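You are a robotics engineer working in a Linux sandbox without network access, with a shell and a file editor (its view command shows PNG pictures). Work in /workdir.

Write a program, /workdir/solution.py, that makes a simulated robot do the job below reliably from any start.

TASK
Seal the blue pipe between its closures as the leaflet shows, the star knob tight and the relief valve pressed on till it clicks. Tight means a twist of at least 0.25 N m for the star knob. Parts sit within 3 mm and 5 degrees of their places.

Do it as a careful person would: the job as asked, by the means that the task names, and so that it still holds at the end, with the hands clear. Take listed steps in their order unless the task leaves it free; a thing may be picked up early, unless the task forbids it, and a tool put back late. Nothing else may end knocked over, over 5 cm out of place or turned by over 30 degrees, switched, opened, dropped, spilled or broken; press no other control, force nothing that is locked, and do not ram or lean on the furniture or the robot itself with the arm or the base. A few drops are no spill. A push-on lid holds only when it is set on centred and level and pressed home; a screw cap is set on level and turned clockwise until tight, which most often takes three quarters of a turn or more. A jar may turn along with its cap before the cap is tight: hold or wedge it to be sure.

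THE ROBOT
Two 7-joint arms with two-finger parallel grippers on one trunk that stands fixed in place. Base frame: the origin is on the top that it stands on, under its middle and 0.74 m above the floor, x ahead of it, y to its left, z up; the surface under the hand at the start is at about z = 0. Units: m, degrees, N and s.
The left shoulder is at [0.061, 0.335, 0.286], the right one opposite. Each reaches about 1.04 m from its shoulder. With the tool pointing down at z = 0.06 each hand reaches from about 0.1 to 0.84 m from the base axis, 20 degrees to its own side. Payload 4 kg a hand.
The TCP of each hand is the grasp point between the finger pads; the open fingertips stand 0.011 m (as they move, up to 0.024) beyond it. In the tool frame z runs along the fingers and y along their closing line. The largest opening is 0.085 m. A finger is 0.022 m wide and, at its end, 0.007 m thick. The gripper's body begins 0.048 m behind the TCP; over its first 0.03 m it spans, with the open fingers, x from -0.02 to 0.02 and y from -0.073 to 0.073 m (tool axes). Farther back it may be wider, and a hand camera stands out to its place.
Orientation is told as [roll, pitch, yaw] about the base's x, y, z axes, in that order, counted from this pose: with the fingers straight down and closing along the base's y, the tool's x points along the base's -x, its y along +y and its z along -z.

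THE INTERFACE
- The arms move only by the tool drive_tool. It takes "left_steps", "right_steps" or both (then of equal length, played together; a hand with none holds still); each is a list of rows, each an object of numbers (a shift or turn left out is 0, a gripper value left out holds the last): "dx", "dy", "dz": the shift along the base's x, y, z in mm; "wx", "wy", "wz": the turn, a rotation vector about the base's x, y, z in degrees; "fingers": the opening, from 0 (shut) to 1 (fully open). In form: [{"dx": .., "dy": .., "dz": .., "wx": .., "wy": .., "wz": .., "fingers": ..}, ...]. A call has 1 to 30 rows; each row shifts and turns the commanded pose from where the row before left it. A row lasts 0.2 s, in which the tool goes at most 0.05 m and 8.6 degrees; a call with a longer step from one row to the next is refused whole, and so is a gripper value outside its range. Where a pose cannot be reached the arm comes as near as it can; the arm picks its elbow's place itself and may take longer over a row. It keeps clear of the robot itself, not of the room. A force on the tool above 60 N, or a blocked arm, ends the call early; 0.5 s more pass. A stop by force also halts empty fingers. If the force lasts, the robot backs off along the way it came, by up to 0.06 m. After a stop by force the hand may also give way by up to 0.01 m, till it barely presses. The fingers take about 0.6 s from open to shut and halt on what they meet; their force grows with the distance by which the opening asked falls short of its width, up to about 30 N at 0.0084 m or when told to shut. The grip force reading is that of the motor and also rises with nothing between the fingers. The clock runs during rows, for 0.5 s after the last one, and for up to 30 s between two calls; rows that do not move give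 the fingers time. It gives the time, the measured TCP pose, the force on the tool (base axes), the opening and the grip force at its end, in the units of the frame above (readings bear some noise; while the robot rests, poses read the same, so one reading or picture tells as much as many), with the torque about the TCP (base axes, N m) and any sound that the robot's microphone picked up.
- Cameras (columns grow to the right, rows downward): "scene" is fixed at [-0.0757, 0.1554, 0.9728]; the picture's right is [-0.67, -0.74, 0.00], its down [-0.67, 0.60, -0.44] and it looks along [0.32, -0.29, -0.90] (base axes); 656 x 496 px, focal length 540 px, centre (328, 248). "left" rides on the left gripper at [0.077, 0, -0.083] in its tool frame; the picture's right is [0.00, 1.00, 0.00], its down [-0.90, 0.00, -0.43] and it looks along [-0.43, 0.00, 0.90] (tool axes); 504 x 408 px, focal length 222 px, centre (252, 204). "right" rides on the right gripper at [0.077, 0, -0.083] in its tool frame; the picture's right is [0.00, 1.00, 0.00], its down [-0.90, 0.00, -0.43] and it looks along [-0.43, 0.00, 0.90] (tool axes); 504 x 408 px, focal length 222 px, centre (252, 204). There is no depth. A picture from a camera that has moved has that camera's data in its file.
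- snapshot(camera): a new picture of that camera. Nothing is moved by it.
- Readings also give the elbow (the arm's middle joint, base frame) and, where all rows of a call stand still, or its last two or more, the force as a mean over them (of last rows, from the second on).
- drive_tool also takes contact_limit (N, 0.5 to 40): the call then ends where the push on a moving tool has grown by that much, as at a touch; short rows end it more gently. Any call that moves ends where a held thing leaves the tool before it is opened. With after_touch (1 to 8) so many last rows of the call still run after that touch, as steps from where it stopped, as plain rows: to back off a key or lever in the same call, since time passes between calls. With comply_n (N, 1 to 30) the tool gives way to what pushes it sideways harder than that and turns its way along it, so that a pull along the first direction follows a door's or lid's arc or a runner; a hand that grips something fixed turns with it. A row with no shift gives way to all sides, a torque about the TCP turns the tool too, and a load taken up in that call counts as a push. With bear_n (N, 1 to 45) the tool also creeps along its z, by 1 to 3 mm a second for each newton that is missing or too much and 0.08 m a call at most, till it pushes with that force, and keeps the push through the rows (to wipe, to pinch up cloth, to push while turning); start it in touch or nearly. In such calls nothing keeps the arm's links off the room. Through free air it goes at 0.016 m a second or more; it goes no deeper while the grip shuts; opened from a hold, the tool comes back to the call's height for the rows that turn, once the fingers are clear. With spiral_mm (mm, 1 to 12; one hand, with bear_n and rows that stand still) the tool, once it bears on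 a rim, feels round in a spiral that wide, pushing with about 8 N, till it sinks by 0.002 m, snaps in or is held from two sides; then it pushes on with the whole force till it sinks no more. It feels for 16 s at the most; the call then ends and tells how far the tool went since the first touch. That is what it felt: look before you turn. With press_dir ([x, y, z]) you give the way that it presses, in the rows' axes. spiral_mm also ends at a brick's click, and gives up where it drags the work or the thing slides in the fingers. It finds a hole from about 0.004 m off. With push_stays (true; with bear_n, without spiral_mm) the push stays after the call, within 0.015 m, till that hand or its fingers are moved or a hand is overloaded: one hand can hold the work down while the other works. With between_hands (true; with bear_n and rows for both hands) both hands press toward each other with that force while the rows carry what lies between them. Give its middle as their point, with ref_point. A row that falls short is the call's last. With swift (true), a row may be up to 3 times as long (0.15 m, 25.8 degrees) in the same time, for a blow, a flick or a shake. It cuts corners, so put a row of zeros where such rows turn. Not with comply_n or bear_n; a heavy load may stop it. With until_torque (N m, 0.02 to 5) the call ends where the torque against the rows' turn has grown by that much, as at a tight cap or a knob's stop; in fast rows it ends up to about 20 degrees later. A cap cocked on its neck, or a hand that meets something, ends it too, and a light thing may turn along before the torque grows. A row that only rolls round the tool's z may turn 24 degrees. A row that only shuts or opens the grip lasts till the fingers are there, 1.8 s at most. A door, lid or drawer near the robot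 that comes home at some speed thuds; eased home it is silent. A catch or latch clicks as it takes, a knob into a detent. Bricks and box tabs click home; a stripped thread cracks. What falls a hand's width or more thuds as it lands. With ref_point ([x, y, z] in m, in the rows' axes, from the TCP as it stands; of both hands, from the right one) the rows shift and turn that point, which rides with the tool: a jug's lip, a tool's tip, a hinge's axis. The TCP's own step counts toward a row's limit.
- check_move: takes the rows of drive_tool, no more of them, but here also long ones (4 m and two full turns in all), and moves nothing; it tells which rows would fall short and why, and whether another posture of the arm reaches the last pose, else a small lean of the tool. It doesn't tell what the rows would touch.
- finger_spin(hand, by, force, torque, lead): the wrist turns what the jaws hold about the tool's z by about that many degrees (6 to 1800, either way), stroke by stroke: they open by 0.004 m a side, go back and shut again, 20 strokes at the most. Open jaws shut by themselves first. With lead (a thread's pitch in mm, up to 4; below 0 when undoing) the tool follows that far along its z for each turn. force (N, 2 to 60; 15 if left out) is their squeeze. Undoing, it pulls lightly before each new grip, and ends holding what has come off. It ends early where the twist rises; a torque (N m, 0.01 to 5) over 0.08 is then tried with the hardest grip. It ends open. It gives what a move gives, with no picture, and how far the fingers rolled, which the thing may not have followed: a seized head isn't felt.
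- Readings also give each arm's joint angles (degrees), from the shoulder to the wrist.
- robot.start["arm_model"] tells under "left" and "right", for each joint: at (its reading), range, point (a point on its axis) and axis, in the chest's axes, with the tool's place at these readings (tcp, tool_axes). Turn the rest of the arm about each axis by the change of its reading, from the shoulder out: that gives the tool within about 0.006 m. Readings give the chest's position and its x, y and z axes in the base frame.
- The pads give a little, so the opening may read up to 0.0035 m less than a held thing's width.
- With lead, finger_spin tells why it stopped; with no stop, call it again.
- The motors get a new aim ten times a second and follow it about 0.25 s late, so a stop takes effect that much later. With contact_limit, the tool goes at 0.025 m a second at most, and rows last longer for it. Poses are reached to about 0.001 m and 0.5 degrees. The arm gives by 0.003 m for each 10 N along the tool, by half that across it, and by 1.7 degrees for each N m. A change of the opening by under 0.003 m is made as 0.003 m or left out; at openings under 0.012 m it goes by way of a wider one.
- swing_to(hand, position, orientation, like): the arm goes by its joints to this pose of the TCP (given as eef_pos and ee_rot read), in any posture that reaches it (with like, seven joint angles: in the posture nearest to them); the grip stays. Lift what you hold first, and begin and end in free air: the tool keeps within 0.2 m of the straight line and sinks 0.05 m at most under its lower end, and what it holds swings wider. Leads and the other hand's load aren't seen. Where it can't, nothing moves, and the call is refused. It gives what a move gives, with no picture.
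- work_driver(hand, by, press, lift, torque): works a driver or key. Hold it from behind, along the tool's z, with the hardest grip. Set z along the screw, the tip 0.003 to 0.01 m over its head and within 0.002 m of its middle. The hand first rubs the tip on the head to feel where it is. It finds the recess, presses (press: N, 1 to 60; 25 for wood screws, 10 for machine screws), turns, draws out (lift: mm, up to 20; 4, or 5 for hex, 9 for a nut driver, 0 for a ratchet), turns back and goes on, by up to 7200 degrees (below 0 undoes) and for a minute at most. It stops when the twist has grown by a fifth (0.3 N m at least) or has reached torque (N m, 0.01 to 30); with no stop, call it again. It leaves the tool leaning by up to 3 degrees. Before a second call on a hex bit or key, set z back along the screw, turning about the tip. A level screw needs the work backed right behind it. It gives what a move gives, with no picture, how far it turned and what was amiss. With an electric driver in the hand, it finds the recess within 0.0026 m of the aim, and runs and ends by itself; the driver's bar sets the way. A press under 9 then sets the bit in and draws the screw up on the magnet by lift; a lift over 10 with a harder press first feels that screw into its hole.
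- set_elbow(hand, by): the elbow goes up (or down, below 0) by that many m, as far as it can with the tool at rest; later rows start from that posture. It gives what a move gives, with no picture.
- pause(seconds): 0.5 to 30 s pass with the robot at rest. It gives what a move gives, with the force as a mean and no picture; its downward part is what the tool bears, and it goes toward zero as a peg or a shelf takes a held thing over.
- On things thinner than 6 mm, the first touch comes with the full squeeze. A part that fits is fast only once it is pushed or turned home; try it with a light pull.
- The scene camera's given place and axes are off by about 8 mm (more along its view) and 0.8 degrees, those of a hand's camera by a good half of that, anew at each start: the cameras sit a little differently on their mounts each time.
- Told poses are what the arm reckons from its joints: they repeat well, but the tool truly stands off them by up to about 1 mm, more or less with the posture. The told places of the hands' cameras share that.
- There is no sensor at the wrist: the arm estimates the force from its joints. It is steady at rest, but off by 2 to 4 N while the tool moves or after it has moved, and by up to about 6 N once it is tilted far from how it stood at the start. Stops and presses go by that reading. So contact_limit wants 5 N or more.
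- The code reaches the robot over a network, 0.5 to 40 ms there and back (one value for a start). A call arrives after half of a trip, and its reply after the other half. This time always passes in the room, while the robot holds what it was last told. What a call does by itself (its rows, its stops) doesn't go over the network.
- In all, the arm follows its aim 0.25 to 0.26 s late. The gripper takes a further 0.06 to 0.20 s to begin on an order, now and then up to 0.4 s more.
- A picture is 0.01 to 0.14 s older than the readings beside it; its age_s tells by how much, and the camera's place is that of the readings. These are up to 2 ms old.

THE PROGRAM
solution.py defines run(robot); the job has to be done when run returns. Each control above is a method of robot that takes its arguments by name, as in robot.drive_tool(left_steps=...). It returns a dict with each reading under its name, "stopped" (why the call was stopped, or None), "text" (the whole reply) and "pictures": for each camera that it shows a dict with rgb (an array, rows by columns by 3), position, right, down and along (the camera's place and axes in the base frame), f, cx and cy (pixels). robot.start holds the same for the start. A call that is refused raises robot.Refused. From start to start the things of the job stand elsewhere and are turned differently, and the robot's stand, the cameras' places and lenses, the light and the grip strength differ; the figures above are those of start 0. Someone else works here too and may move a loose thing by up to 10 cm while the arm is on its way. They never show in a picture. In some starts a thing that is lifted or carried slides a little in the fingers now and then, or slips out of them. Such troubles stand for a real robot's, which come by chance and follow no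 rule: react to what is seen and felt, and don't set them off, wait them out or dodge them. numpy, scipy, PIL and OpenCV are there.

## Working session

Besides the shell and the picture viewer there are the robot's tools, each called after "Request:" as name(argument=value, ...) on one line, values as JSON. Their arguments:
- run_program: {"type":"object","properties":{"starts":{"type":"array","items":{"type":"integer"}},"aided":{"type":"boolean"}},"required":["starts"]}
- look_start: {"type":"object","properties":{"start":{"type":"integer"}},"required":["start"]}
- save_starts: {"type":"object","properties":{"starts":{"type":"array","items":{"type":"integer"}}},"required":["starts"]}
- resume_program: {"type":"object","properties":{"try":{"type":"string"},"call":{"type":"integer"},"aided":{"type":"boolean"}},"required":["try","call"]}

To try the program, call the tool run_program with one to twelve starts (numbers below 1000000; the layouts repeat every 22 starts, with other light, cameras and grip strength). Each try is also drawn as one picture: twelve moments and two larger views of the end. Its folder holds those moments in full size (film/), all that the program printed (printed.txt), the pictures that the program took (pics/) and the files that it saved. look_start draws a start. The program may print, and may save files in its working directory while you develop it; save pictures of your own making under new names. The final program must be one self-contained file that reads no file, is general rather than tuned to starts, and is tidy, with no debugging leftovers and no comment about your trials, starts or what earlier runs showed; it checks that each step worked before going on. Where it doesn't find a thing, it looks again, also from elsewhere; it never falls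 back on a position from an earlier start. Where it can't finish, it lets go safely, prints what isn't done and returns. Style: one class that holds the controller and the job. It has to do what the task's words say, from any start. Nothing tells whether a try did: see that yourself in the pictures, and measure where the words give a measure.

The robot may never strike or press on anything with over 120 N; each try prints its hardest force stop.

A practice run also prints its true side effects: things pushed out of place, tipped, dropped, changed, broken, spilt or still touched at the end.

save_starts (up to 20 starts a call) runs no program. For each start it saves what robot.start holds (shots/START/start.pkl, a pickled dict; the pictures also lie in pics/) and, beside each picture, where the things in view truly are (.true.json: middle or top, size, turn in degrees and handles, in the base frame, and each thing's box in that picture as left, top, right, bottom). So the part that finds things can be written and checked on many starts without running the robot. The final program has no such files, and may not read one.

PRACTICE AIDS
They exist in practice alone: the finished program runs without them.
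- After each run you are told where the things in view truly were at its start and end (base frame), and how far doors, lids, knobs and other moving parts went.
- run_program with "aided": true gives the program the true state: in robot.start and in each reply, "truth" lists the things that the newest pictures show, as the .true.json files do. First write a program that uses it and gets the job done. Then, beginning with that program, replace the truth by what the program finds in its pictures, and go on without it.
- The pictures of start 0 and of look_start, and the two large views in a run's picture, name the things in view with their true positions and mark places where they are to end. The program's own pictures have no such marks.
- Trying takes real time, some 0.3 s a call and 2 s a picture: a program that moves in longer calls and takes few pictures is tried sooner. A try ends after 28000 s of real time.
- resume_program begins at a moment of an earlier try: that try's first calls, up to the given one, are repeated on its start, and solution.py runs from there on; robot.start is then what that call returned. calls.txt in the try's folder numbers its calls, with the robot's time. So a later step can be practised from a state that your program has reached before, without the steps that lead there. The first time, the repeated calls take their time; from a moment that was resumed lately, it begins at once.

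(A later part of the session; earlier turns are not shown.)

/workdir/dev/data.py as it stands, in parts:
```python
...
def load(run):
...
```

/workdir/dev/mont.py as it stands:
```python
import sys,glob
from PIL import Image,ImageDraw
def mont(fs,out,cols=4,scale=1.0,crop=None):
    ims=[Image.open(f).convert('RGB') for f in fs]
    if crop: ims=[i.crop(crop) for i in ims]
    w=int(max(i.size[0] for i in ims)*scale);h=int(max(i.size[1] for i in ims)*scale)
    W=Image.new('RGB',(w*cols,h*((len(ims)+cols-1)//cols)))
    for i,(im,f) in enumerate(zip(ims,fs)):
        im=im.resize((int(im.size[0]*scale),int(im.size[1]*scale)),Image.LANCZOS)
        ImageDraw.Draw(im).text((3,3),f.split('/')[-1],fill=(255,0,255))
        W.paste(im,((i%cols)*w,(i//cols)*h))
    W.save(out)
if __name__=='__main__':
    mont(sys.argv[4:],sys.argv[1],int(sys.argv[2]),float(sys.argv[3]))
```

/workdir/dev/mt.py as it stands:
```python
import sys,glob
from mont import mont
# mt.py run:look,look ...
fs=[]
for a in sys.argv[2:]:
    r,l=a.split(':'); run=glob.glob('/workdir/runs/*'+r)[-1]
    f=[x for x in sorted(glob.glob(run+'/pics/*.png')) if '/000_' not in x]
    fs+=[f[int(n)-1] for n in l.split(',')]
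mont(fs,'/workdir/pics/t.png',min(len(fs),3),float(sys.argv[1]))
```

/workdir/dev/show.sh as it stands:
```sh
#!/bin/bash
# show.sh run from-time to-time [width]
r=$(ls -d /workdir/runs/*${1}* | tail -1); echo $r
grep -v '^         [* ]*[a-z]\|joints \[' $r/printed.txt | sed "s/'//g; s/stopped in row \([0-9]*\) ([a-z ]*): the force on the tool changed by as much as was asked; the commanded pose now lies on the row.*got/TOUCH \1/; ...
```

```bash
cd /workdir; grep -H "slipped" runs/*/printed.txt | sed 's/runs.//; s/.printed.txt.Setback//' ; grep -c ADOPT runs/02*/printed.txt; ls runs/021_start5 runs/021_start5/film; dev/show.sh 021_start5 20 50 220
```

```text
019_start3/printed.txt:the seal slipped out of the hand
019_start3: the filler core slipped out of the hand
019_start3: the seal slipped out of the hand
019_start3: the seal slipped out of the hand
020_start3: the filler core slipped out of the hand
020_start3: the star knob slipped out of the hand
021_start19: the relief valve slipped out of the hand
021_start19: the relief valve slipped out of the hand
021_start5: the seal slipped out of the hand
runs/020_start11/printed.txt:2
runs/020_start13/printed.txt:0
runs/020_start3/printed.txt:6
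runs/020_start4/printed.txt:2
runs/020_start5/printed.txt:2
runs/020_start9/printed.txt:10
runs/021_start13/printed.txt:0
runs/021_start15/printed.txt:2
runs/021_start19/printed.txt:0
runs/021_start20/printed.txt:0
runs/021_start4/printed.txt:0
runs/021_start5/printed.txt:0
runs/021_start6/printed.txt:0
runs/021_start9/printed.txt:0
runs/021_start5:
calls.txt
film
film.png
log.pkl
pics
printed.txt
solution.py

runs/021_start5/film:
00_0s.png
01_6s.png
02_17s.png
03_24s.png
04_36s.png
05_43s.png
06_48s.png
07_108s.png
08_155s.png
09_179s.png
10_226s.png
11_227s.png
/workdir/runs/021_start5
 22.4 r swing_to dev2 -> [ 42.9 151.1 268.7] [-0.2, -37.8, -149.7] F [1.5, -0.3, -0.9] w 85.2 0.0 
 LOOK 3 right 0.5s noplate [(0.8, 0.1)]
 24.3 r drive 4x{dx: 0.07, dy: 0.21, dz: -23.79, wx: -0.06, wy: 0.02, wz: -0.04} -> [ 43.2 151.6 173. ] [0.3, -38.1, -150.4] F [0.0, -0.2, -0.4] w 85.2 0.1 
 LOOK 4 right 0.5s noplate [(0.81, 0.11)]
 26.0 r drive 1x{fingers: 0.58} -> [ 43.4 151.4 173.2] [0.3, -38.0, -150.4] F [-0.6, 0.1, 0.1] w 49.1 0.1 
 27.3 r drive 3x{dx: 0.08, dy: 0.35, dz: -26.56, wx: 0.07, wy: 0.04, wz: 0.07} -> [ 44.1 153.1 93.6] [-0.1, -38.1, -150.0] F [0.4, -0.2, -1.9] w 49.1 0.1 
 LOOK 5 right 0.2s noplate [(0.87, 0.1)]
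 30.5 r drive 3x{dx: -0.24, dy: -0.13, dz: -20.02, wx: -0.01, wy: -0.04, wz: 0.02} {contact_limit: 12} -> [ 42.5 152.5 33.1] [-0.1, -38.1, -150.0] F [0.6, -0.9, -1.0] w 49.1 0.1 
 LOOK 6 right 0.2s noplate [(0.5, 0.06)]
 31.5 r drive 1x{dx: 1.41, dy: 0.52, dz: 0.43, wx: -0.02, wy: -0.13, wz: 0.06} -> [ 43.9 153. 33.5] [-0.1, -38.1, -150.0] F [-0.5, -2.4, -0.7] w 49.1 0.1 
 32.7 r drive 1x{fingers: 0.29} -> [ 44.4 153.5 34.2] [-0.2, -38.1, -149.5] F [-0.1, -1.4, 0.2] w 25.6 4.3 
 35.5 r drive 13x{dz: 19.01} -> [ 43.8 153. 245.6] [-0.1, -38.0, -149.6] F [-1.1, -0.9, -2.3] w 24.4 0.0 [heard: thud, thud, stopped in row 12 (right hand): the held thing left the tool; the commanded pose is now the mea
Setback: the seal slipped out of the hand
 36.6 r drive 1x{fingers: 0.68} -> [ 43.8 153. 245.5] [-0.1, -38.0, -149.6] F [-0.8, -0.8, -2.2] w 58.0 0.0 
 37.4 r drive 1x{dz: 10.3} -> [ 43.9 152.7 256.3] [-0.1, -37.9, -149.6] F [-1.1, 0.3, -2.0] w 58.4 0.2 
 LOOK 7 scene 0.4s noplate [(0.0, 0.0)]
STEP lower seal 37.4
 42.6 r swing_to dev0 -> [101.5 160.8 278.4] [-40.0, -2.7, -81.7] F [-0.8, -0.9, -0.7] w 58.0 0.1 
 47.6 r swing_to dev2 -> [142. 175.4 307.3] [0.1, 45.1, -6.7] F [0.6, -1.4, -0.3] w 58.4 0.1 
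 LOOK 8 right 0.6s plate q0.84 s0.25 u7.8 [173.2 24.2] yaw-75.5 e[ 1.2 0.2 -0.5]
 LOOK 9 scene 0.4s noplate [(0.0, 0.0)]
 PLAN lower seal [ 58.2 -96.9 8. ] none None
 PLAN lower seal [ 41.9 130.8 8. ] none None
 PLAN lower seal [ 58.2 -96.9 8. ] none None
 PLAN lower seal [ 41.9 130.8 8. ] none None
 PLAN lower seal [ 58.2 -96.9 8. ] none None
 PLAN lower seal [ 41.9 130.8 8. ] none None
 PLAN lower seal [ 58.2 -96.9 8. ] none None
 PLAN lower seal [ 41.9 130.8 8. ] none None
 PLAN lower seal [ 58.2 -96.9 8. ] none None
 PLAN lower seal [ 41.9 130.8 8. ] none None
 PLAN lower seal [ 58.2 -96.9 8. ] none None
 PLAN lower seal [ 41.9 130.8 8. ] none None
 PLAN lower seal [ 58.2 -96.9 8. ] none None
 PLAN lower seal [ 41.9 130.8 8. ] none None
Setback: no hand can take the lower seal
 LOOK 10 scene 0.4s noplate [(0.0, 0.0)]
STEP lower seal 47.6
 PLAN lower seal [ 58.2 -96.9 8. ] none None
 PLAN lower seal [ 41.9 130.8 8. ] none None
 PLAN lower seal [ 58.2 -96.9 8. ] none None
 PLAN lower seal [ 41.9 130.8 8. ] none None
 PLAN lower seal [ 58.2 -96.9 8. ] none None
 PLAN lower seal [ 41.9 130.8 8. ] none None
 PLAN lower seal [ 58.2 -96.9 8. ] none None
 PLAN lower seal [ 41.9 130.8 8. ] none None
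 PLAN lower seal [ 58.2 -96.9 8. ] none None
 PLAN lower seal [ 41.9 130.8 8. ] none None
 PLAN lower seal [ 58.2 -96.9 8. ] none None
 PLAN lower seal [ 41.9 130.8 8. ] none None
 PLAN lower seal [ 58.2 -96.9 8. ] none None
 PLAN lower seal [ 41.9 130.8 8. ] none None
Setback: no hand can take the lower seal
 LOOK 11 scene 0.3s noplate [(0.0, 0.0)]
STEP lower seal 47.6
 PLAN lower seal [ 58.2 -96.9 8. ] none None
 PLAN lower seal [ 41.9 130.8 8. ] none None
 PLAN lower seal [ 58.2 -96.9 8. ] none None
 PLAN lower seal [ 41.9 130.8 8. ] none None
 PLAN lower seal [ 58.2 -96.9 8. ] none None
 PLAN lower seal [ 41.9 130.8 8. ] none None
 PLAN lower seal [ 58.2 -96.9 8. ] none None
 PLAN lower seal [ 41.9 130.8 8. ] none None
 PLAN lower seal [ 58.2 -96.9 8. ] none None
 PLAN lower seal [ 41.9 130.8 8. ] none None
 PLAN lower seal [ 58.2 -96.9 8. ] none None
 PLAN lower seal [ 41.9 130.8 8. ] none None
Setback: no hand can take the lower seal
 LOOK 12 scene 0.4s noplate [(0.0, 0.0)]
STEP lower seal 47.6
 PLAN lower seal [ 58.2 -96.9 8. ] none None
 PLAN lower seal [ 41.9 130.8 8. ] none None
 PLAN lower seal [ 58.2 -96.9 8. ] none None
 PLAN lower seal [ 41.9 130.8 8. ] none None
 PLAN lower seal [ 58.2 -96.9 8. ] none None
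 PLAN lower seal [ 41.9 130.8 8. ] none None
 PLAN lower seal [ 58.2 -96.9 8. ] none None
 PLAN lower seal [ 41.9 130.8 8. ] none None
Setback: no hand can take the lower seal
 LOOK 13 scene 0.3s noplate [(0.0, 0.0)]
STEP lower seal 47.6
 PLAN lower seal [ 58.2 -96.9 8. ] none None
 PLAN lower seal [ 41.9 130.8 8. ] none None
 PLAN lower seal [ 58.2 -96.9 8. ] none None
 PLAN lower seal [ 41.9 130.8 8. ] none None
 PLAN lower seal [ 58.2 -96.9 8. ] none None
 PLAN lower seal [ 41.9 130.8 8. ] none None
 PLAN lower seal [ 58.2 -96.9 8. ] none None
 PLAN lower seal [ 41.9 130.8 8. ] none None
 PLAN lower seal [ 58.2 -96.9 8. ] none None
 PLAN lower seal [ 41.9 130.8 8. ] none None
 PLAN lower seal [ 58.2 -96.9 8. ] none None
 PLAN lower seal [ 41.9 130.8 8. ] none None
Setback: no hand can take the lower seal
 LOOK 14 scene 0.3s noplate [(0.0, 0.0)]
STEP lower seal 47.6
 PLAN lower seal [ 58.2 -96.9 8. ] none None
 PLAN lower seal [ 41.9 130.8 8. ] none None
 PLAN lower seal [ 58.2 -96.9 8. ] none None
 PLAN lower seal [ 41.9 130.8 8. ] none None
 PLAN lower seal [ 58.2 -96.9 8. ] none None
 PLAN lower seal [ 41.9 130.8 8. ] none None
 PLAN lower seal [ 58.2 -96.9 8. ] none None
 PLAN lower seal [ 41.9 130.8 8. ] none None
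Setback: no hand can take the lower seal
 LOOK 15 scene 0.3s noplate [(0.0, 0.0)]
STEP lower seal 47.6
 PLAN lower seal [ 58.2 -96.9 8. ] none None
 PLAN lower seal [ 41.9 130.8 8. ] none None
 PLAN lower seal [ 58.2 -96.9 8. ] none None
 PLAN lower seal [ 41.9 130.8 8. ] none None
 PLAN lower seal [ 58.2 -96.9 8. ] none None
 PLAN lower seal [ 41.9 130.8 8. ] none None
 PLAN lower seal [ 58.2 -96.9 8. ] none None
 PLAN lower seal [ 41.9 130.8 8. ] none None
 PLAN lower seal [ 58.2 -96.9 8. ] none None
 PLAN lower seal [ 41.9 130.8 8. ] none None
Setback: no hand can take the lower seal
 LOOK 16 scene 0.3s noplate [(0.0, 0.0)]
 LOOK 17 scene 0.3s noplate [(0.0, 0.0)]
Not done: lower seal, filler core, pipe, upper seal, top closure, star knob, relief valve
```

```bash
cd /workdir; for r in 019_start3 020_start3 021_start19; do echo == $r; grep -B3 -A1 "Setback.*slipped" runs/$r/printed.txt | grep -v "joints \[" | cut -c1-250; done; grep -A22 "knob slipped" runs/020_start3/printed.txt | cut -c1-220
```

```text
== 019_start3
         *pipe[  59. -143.] p0 q0.97 l0.15 u0.9 e[ 0.4  0.5 -0. ] | closure[ 418. -557.] p0 q0.95 l0.15 u1.4 | seal[ 361. -502.] p180 q0.90 l0.15 u1.5 | knob[ 424. -390.] p0 q0.90 l0.15 u3.0 | *core[ 175. -117.] p0 q0.84 l0.15 u0.7 e[-0.1  0.2  0. ] 
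     80.0 l drive 1x{'fingers': 0.0}  -> [ 181.7 -112.1  132.4] [0.1, 30.0, 30.0] F [0.5, -0.3, 0.3] w 20.8 36.9 
Setback: the filler core slipped out of the hand
     82.4 l drive 1x{'fingers': 0.65}  -> [ 182.2 -112.6  205.4] [-0.1, 29.9, 30.0] F [0.4, 1.0, -0.2] w 55.2 0.1 
--
    263.2 r drive 1x{'dx': 0.86, 'dy': -1.01, 'dz': -0.07, 'wx': -0.05, 'wy': -0.09}  -> [ 360.  -502.7   34.2] [0.0, -15.0, 150.0] F [0.9, 0.2, -1.3] w 58.3 0.1 
    264.5 r drive 1x{'fingers': 0.39}  -> [ 360.1 -502.7   34.5] [0.0, -15.0, 150.0] F [1.3, 0.2, -1.3] w 33.6 4.7 
Setback: the seal slipped out of the hand
    268.8 l drive 1x{'fingers': 0.65}  -> [287.4 -67.8 372.2] [-0.1, 0.1, 89.2] F [0.7, 1.1, -1.0] w 54.8 0.0 
--
    300.5 r drive 1x{'dx': 1.25, 'dy': -0.2, 'dz': -0.37}  -> [ 359.9 -505.1   33.4] [0.0, -15.0, 150.0] F [-0.5, 0.0, -0.1] w 58.0 0.2 
    301.8 r drive 1x{'fingers': 0.39}  -> [ 360.  -505.    33.8] [0.0, -15.0, 150.0] F [-0.3, 0.1, 1.5] w 31.9 4.8 
Setback: the seal slipped out of the hand
    304.2 l drive 1x{'fingers': 0.65}  -> [287.4 -67.8 372.2] [-0.1, 0.1, 89.2] F [0.8, 1.0, -0.9] w 54.8 0.1 
== 020_start3
     88.0 l drive 12x{'dz': 19.36}  -> [ 181.8 -112.4  365.1] [-0.1, 29.7, 29.5] F [-0.4, 0.3, -1.8] w 20.8 37.1 
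   LOOK 15 left 0.4s plate q0.82 s0.98 u2.4 [ 268.8 -330.3] yaw101.8 e[-1.2  0.7 -0.5] | HELD q[0.71, 0.69, 0.69, 0.7] s0.72 d[ 0.4  0.  -0.1] r[-0.1  0.5 -0.1] e[-0.3 -0.5  0. ] now e[-0.1 -0.4 -0.3]
     90.1 l swing_to dev38 -> [ 207.9 -159.7  362.9] [0.5, 29.6, 39.3] F [-0.2, -0.4, 1.1] w 0.0 27.5 ['heard: thud', 'stopped (left hand): the held thing left the tool; the commanded pose is now the measured one']
Setback: the filler core slipped out of the hand
     91.4 l drive 1x{'fingers': 0.68}  -> [ 207.9 -159.7  362.7] [0.5, 29.6, 39.4] F [-0.3, -0.3, 1.1] w 58.0 0.1 
--
    293.0 r drive 1x{'fingers': 0.0}  -> [ 425.4 -391.1   32.6] [0.1, 0.3, 119.9] F [-1.0, -2.2, 0.3] w 35.2 36.7 
    295.0 r drive 13x{'dz': 18.82}  -> [ 425.1 -391.   183.4] [0.0, 0.4, 119.9] F [2.6, 0.0, -2.0] w 0.0 29.4 ['heard: thud', 'stopped in row 9 (right hand): the held thing left the tool; the commanded pose is now the measured one']
Setback: the star knob slipped out of the hand
    296.3 r drive 1x{'fingers': 0.68}  -> [ 425.4 -391.   183.4] [0.0, 0.3, 119.9] F [2.4, -0.1, -1.8] w 58.0 0.0 
== 021_start19
    556.6 l drive 1x{'fingers': 0.0}  -> [203.7 151.2  28.6] [-0.2, -15.0, 116.3] F [-2.1, 0.9, 0.2] w 20.9 34.6 
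    558.1 l drive 12x{'dz': 19.59}  -> [203.6 150.9 126.3] [-0.3, -14.7, 116.2] F [-2.7, -0.3, -3.5] w 0.0 28.3 ['stopped in row 6 (left hand): the held thing left the tool; the commanded pose is now the measured one']
Setback: the relief valve slipped out of the hand
    559.4 l drive 1x{'fingers': 0.68}  -> [203.9 150.9 126.2] [-0.2, -14.7, 116.3] F [-0.3, -0.5, -2.8] w 58.0 0.0 
--
    617.2 l drive 1x{'fingers': 0.0}  -> [350.3 407.7  27.1] [0.2, 44.7, 121.5] F [-2.1, -1.0, -0.7] w 21.5 34.6 
    618.4 l drive 12x{'dz': 19.58}  -> [350.1 407.1 100.4] [0.2, 44.5, 121.5] F [-1.5, -0.7, -2.6] w 0.0 28.0 ['stopped in row 4 (left hand): the held thing left the tool; the commanded pose is now the measured one']
Setback: the relief valve slipped out of the hand
    619.6 l drive 1x{'fingers': 0.68}  -> [350.1 407.3 100.2] [0.1, 44.6, 121.5] F [-2.2, 0.5, -1.6] w 58.3 0.0 
Setback: the star knob slipped out of the hand
    296.3 r drive 1x{'fingers': 0.68}  -> [ 425.4 -391.   183.4] [0.0, 0.3, 119.9] F [2.4, -0.1, -1.8] w 58.0 0.0 
    297.6 r drive 4x{'dz': 17.8}  -> [ 425.2 -391.1  254.9] [-0.1, 0.4, 119.9] F [0.2, -0.2, -1.4] w 58.0 0.0 
   LOOK 64 scene 0.6s noplate [(0.27, 0.77)]
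         peg[ 175. -117.] p0 q0.94 l0.15 u1.4 | valve[ 439. -470.] p90 q0.75 l0.15 u0.5
STEP star knob 297.6
    301.6 r swing_to dev2 -> [ 529.2 -404.2  331.9] [0.0, 15.2, 171.9] F [-0.8, 0.0, 0.7] w 58.0 0.1 
   LOOK 65 right 0.1s plate q0.69 s0.60 u4.5 [ 269.9 -330.5] yaw101.4 e[-0.1  0.5 -0.5]
         peg[ 175. -117.] p0 q0.94 l0.15 u1.4 | valve[ 439. -470.] p90 q0.75 l0.15 u0.5 | *knob[ 434. -396.] p0 q0.65 l0.13 u1.9 e[-1.2 -3.2 -2.5] T46
   LOOK 66 scene 0.5s noplate [(0.25, 0.77)]
         peg[ 175. -117.] p0 q0.94 l0.15 u1.4 | valve[ 439. -470.] p90 q0.75 l0.15 u0.5 | knob[ 434. -396.] p0 q0.65 l0.13 u1.9
  PLAN star knob [ 433.8 -396.2   11.5] right cost 0.70 pick 0.17 drop 0.40 tilt 0 slant 0 [-10.3  35.9  -0.  119.1   0.   25.1 -64.8]
    303.6 r drive 1x{'fingers': 1.0}  -> [ 529.2 -404.2  331.9] [0.0, 15.2, 171.9] F [-0.9, 0.1, 0.7] w 85.2 0.1 
    307.6 r swing_to dev1 -> [ 433.6 -396.2  267.1] [0.2, 0.0, 105.1] F [1.0, 0.2, 0.9] w 85.2 0.1 
   LOOK 67 right 0.2s plate q0.79 s0.72 u2.8 [ 270.2 -330.2] yaw101.4 e[ 0.2  0.8 -0.5]
         peg[ 175. -117.] p0 q0.94 l0.15 u1.4 | *valve[ 439. -469.] p89 q0.86 l0.15 u1.4 e[-0.3  0.7  0.2] T90 | *knob[ 434. -395.] p0 q0.81 l0.15 u1.5 e[-1.1 -2.5 -2.5] T46
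    309.1 r drive 4x{'dx': 0.08, 'dy': 0.18, 'dz': -23.6, 'wx': 0.01, 'wy': -0.05, 'wz': -0.02}  -> [ 434.2 -395.7  173.1] [0.0, -0.1, 105.1] F [-0.6, -1.2, -0.4] w 84.8 0.0 
   LOOK 68 right 0.1s plate q0.77 s0.49 u3.8 [ 270.1 -330.1] yaw101.4 e[ 0.1  0.9 -0.5]
         peg[ 175. -117.] p0 q0.94 l0.15 u1.4 | *valve[ 439. -470.] p89 q0.87 l0.15 u1.0 e[-0.4  0.3  0.2] T90 | *knob[ 434. -395.] p0 q0.80 l0.15 u1.1 e[-1.1 -2.4 -2.5] T46
    310.3 r drive 1x{'fingers': 0.64}  -> [ 434.2 -395.7  173.4] [-0.1, -0.1, 105.1] F [-0.6, -1.1, -0.6] w 54.0 0.2 
    311.4 r drive 3x{'dx': -0.11, 'dy': 0.09, 'dz': -26.9, 'wx': -0.04, 'wy': 0.02, 'wz': -0.03}  -> [ 433.5 -395.6   92. ] [0.0, -0.1, 105.1] F [0.5, -2.0, 0.4] w 54.0 0.0 
   LOOK 69 right 0.1s plate q0.79 s0.27 u7.1 [ 269.1 -330.5] yaw101.2 e[-0.9  0.5 -0.5]
         peg[ 175. -117.] p0 q0.94 l0.15 u1.4 | *valve[ 439. -470.] p89 q0.85 l0.15 u0.7 e[-0.1 -0.2  0.2] T90 | *knob[ 434. -395.] p0 q0.73 l0.15 u0.8 e[-1.  -2.4 -2.5] T46
```

```bash
cd /workdir; ls pics | head -80; ls shots | head -40; python3 - <<'E'
import json
print(json.dumps(json.load(open('/workdir/shots/3/pics/000_scene.true.json')))[:2500]) if True else 0
E
```

```text
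a.png
b.png
c.png
leaf.png
m1.png
m2.png
m3.png
t.png
t1.png
0
1
10
11
12
13
14
15
16
17
18
19
2
20
21
22
23
24
25
26
27
28
29
3
30
31
32
33
34
35
36
37
38
4
41
5
6
7
8
9
{"time_s": 0.0, "things": [{"name": "bottom closure", "centre": [0.27, -0.331, 0.094], "size": [0.16, 0.09, 0.187], "yaw": 102.0, "tilt": 0, "foot_top_z": [0.0, 0.187], "box": [282, 206, 357, 367]}, {"name": "pipe seal", "centre": [0.142, -0.236, 0.008], "size": [0.04, 0.04, 0.016], "yaw": -107.0, "tilt": 0, "foot_top_z": [0.0, 0.016], "box": [241, 299, 268, 316]}, {"name": "filler core", "centre": [0.175, -0.117, 0.065], "size": [0.021, 0.021, 0.114], "yaw": -59.0, "tilt": 0, "foot_top_z": [0.008, 0.122], "box": [291, 217, 304, 288]}, {"name": "test pipe", "centre": [0.059, -0.143, 0.06], "size": [0.04, 0.04, 0.12], "yaw": -29.0, "tilt": 0, "foot_top_z": [0.0, 0.12], "box": [211, 216, 238, 293]}, {"name": "pipe seal", "centre": [0.36, -0.502, 0.008], "size": [0.04, 0.04, 0.016], "yaw": -64.0, "tilt": 180, "foot_top_z": [0.0, 0.016], "box": [346, 388, 384, 417]}, {"name": "top closure", "centre": [0.417, -0.557, 0.01], "size": [0.052, 0.052, 0.02], "yaw": -21.0, "tilt": 0, "foot_top_z": [0.0, 0.02], "box": [385, 412, 441, 458]}, {"name": "star knob", "centre": [0.425, -0.392, 0.012], "size": [0.037, 0.035, 0.023], "yaw": -25.0, "tilt": 0, "foot_top_z": [0.0, 0.023], "box": [420, 350, 453, 377]}, {"name": "relief valve", "centre": [0.439, -0.47, 0.011], "size": [0.022, 0.022, 0.04], "yaw": 23.0, "tilt": 90, "foot_top_z": [0.0, 0.022], "box": [423, 384, 465, 408]}, {"name": "leaflet", "centre": [0.431, -0.103, 0.133], "size": [0.42, 0.193, 0.265], "yaw": -35.0, "tilt": 0, "foot_top_z": [0.0, 0.265], "box": [325, 122, 622, 355]}]}
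```

```bash
cd /workdir; dev/show.sh 020_start3 311 345 230; cd dev; python3 mt.py 1.3 020_start3:68,69,70,71,72,73
```

```text
/workdir/runs/020_start3
 311.4 r drive 3x{dx: -0.11, dy: 0.09, dz: -26.9, wx: -0.04, wy: 0.02, wz: -0.03} -> [ 433.5 -395.6 92. ] [0.0, -0.1, 105.1] F [0.5, -2.0, 0.4] w 54.0 0.0 
 LOOK 69 right 0.1s plate q0.79 s0.27 u7.1 [ 269.1 -330.5] yaw101.2 e[-0.9 0.5 -0.5]
 314.4 r drive 2x{dx: 0.27, dy: 0.11, dz: -29.64, wx: -0.05, wy: -0.01, wz: -0.05} {contact_limit: 12} -> [ 434.3 -395.5 33. ] [0.0, -0.1, 104.7] F [0.6, -0.6, 0.5] w 54.0 0.0 
 LOOK 70 right 0.1s noplate [(0.84, 0.12)]
 316.0 r drive 1x{fingers: 0.0} -> [ 434.3 -395.1 33.1] [-0.1, 0.4, 104.6] F [0.5, -0.5, 0.0] w 37.9 36.9 
 319.1 r drive 13x{dz: 18.79} -> [ 434.1 -394.6 277.9] [-0.1, 0.4, 104.6] F [-1.4, 0.5, -0.9] w 37.9 36.7 
 LOOK 71 right 0.2s plate q0.74 s0.78 u2.6 [ 270.2 -330.8] yaw101.6 e[ 0.2 0.2 -0.5] | HELD q[0.54, 0.55, 0.56, 0.69] s0.84 d[-1.1 0. -0.8] r[ 2.8 -22. 0. ] e[-1.1 -0.8 -1.9] T46 ADOPT now e[-1.1 -0.8 -1.9] T46
 323.1 r swing_to dev0 -> [ 330.7 -352.1 273.2] [6.8, 13.7, 60.2] F [0.5, -1.7, -0.9] w 37.2 37.0 
 324.9 r swing_to dev0 -> [ 279.7 -348.5 265.9] [3.1, 22.8, 45.8] F [1.3, -1.8, -1.6] w 37.2 37.1 
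 LOOK 72 right 0.2s plate q0.79 s0.52 u3.0 [ 270. -330.7] yaw101.7 e[-0. 0.3 -0.5] | HELD q[0.72, 0.71, 0.7, 0.72] s0.82 d[ 0.7 0.2 -1. ] r[ 0.1 -0.2 0. ] e[-2.4 -1. -1.4] T22 now e[-2.1 -0.8 -2.6] T22
 327.3 r drive 8x{dx: 0.05, dy: 0.05, dz: -4.48, wx: 0.01, wy: -0.03} {contact_limit: 8} -> [ 281.3 -348.4 229.6] [2.8, 22.4, 45.7] F [0.9, -0.8, 0.4] w 37.2 36.2 
 foot 198.5 (rest 179.0)
 LOOK 73 right 0.2s plate q0.80 s0.53 u2.7 [ 269.8 -330.7] yaw101.9 e[-0.2 0.3 -0.5] | HELD q[0.71, 0.69, 0.68, 0.75] s0.82 d[ 0.7 0.2 -1. ] r[ 0. -0.1 0. ] e[-1.6 -0.8 -1.8] T23 now e[-1.4 -0.7 -3. ] T23
 328.2 r drive 1x{dx: -1.2, dy: 0.26, dz: -0.03, wx: -0.02, wy: 0.26} -> [ 280. -347.4 229.9] [2.8, 22.4, 45.7] F [1.0, -1.3, -0.2] w 37.2 36.9 
 328.9 r drive 1x{dx: 0.1, dy: -0.74, dz: -0.33, wx: -0.02, wy: 0.26} -> [ 280.2 -348.8 229.7] [3.1, 22.8, 45.8] F [0.7, -0.7, -0.6] w 37.2 36.9 
 330.3 r drive 5x{dx: -0.02, dy: 0.13, dz: -4.93, wx: 0.01, wy: -0.04} {contact_limit: 6} -> [ 280.1 -348.8 216.9] [3.1, 22.8, 45.8] F [-0.3, 0.3, -1.1] w 35.5 36.4 ["TOUCH 4"]
 foot 185.9 (rest 179.0)
 331.4 r drive 3x{dz: 4.0} -> [ 279.6 -348.2 229.2] [3.1, 22.8, 45.8] F [1.3, 0.2, -2.4] w 35.5 37.3 
 LOOK 74 right 0.2s plate q0.80 s0.52 u2.7 [ 269.7 -330.7] yaw101.9 e[-0.3 0.3 -0.5] | HELD q[0.68, 0.66, 0.65, 0.83] s0.76 d[ 0.6 -0.1 -2.9] r[ 0.5 -13.2 -0.5] e[-0.6 -0.3 -1.4] T21 ADOPT now e[-0.6 -0.3 -1.4] T21
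 332.8 r drive 3x{dx: 0.85, dy: 0.77, dz: -0.64, wx: -3.01, wy: 3.16} -> [ 282.1 -345.4 226.9] [3.5, 36.1, 45.9] F [0.4, 0.2, 0.5] w 35.5 36.7 
 334.6 r drive 6x{dx: 0.01, dy: -0.08, dz: -4.45, wx: 0.05} {contact_limit: 6} -> [ 281.3 -347.4 205.9] [3.9, 35.8, 46.1] F [0.8, -2.2, 0.7] w 35.5 37.0 ["TOUCH 6"]
 foot 179.7 (rest 179.0)
 335.5 r drive 1x{fingers: 0.56} -> [ 282.3 -346.3 205.8] [4.1, 35.4, 46.1] F [0.9, -0.8, -0.2] w 48.4 0.1 
 LOOK 75 right 0.1s plate q0.63 s0.43 u3.1 [ 270.8 -330.4] yaw101.4 e[ 0.8 0.6 -0.5]
 SEAT star knob foot 181.1 (rest 179.0, home 172.0) q0.77 s1.00 [ 0.3 -0.3] tilt 0 e[-0.3 0.3 1.6]
 336.5 r drive 1x{fingers: 0.64} -> [ 282.3 -346.3 205.8] [4.1, 35.4, 46.1] F [0.9, -0.9, -0.4] w 54.4 0.0 
 LOOK 76 right 0.1s plate q0.65 s0.50 u2.6 [ 270.9 -330.5] yaw101.6 e[ 0.9 0.5 -0.5]
 SEAT star knob foot 180.0 (rest 179.0, home 172.0) q0.77 s1.00 [ 0.4 -0.2] tilt 0 e[-0.2 0.4 0.5]
 338.8 r drive 8x{dx: -0.94, dy: -0.79, dz: 4.62, wx: 2.8, wy: -3.46} {contact_limit: 8} -> [ 275.2 -352.9 242.6] [-0.4, 0.2, 44.5] F [0.3, 0.2, -2.9] w 54.4 0.0 
 LOOK 77 right 0.1s plate q0.65 s0.87 u1.7 [ 270.8 -330.5] yaw101.2 e[ 0.8 0.5 -0.5]
 SEAT star knob foot 178.2 (rest 179.0, home 172.0) q0.86 s1.00 [0.2 0.1] tilt 0 e[ 0.3 1. -1.3]
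 340.9 r drive 7x{dx: 0.01, dy: 0.13, dz: -4.53, wx: 0.06, wy: 0.02, wz: 0.04} {contact_limit: 8} -> [ 275. -352.6 211.2] [0.1, 0.1, 45.1] F [0.3, -0.4, 0.9] w 54.4 0.0 
 341.6 r drive 1x{dx: 0.26, dy: 0.62, dz: -0.3, wy: -0.14, wz: -0.31} -> [ 275.5 -351.7 210.2] [0.1, 0.1, 44.6] F [-0.1, -0.8, 0.5] w 54.4 0.0 
```

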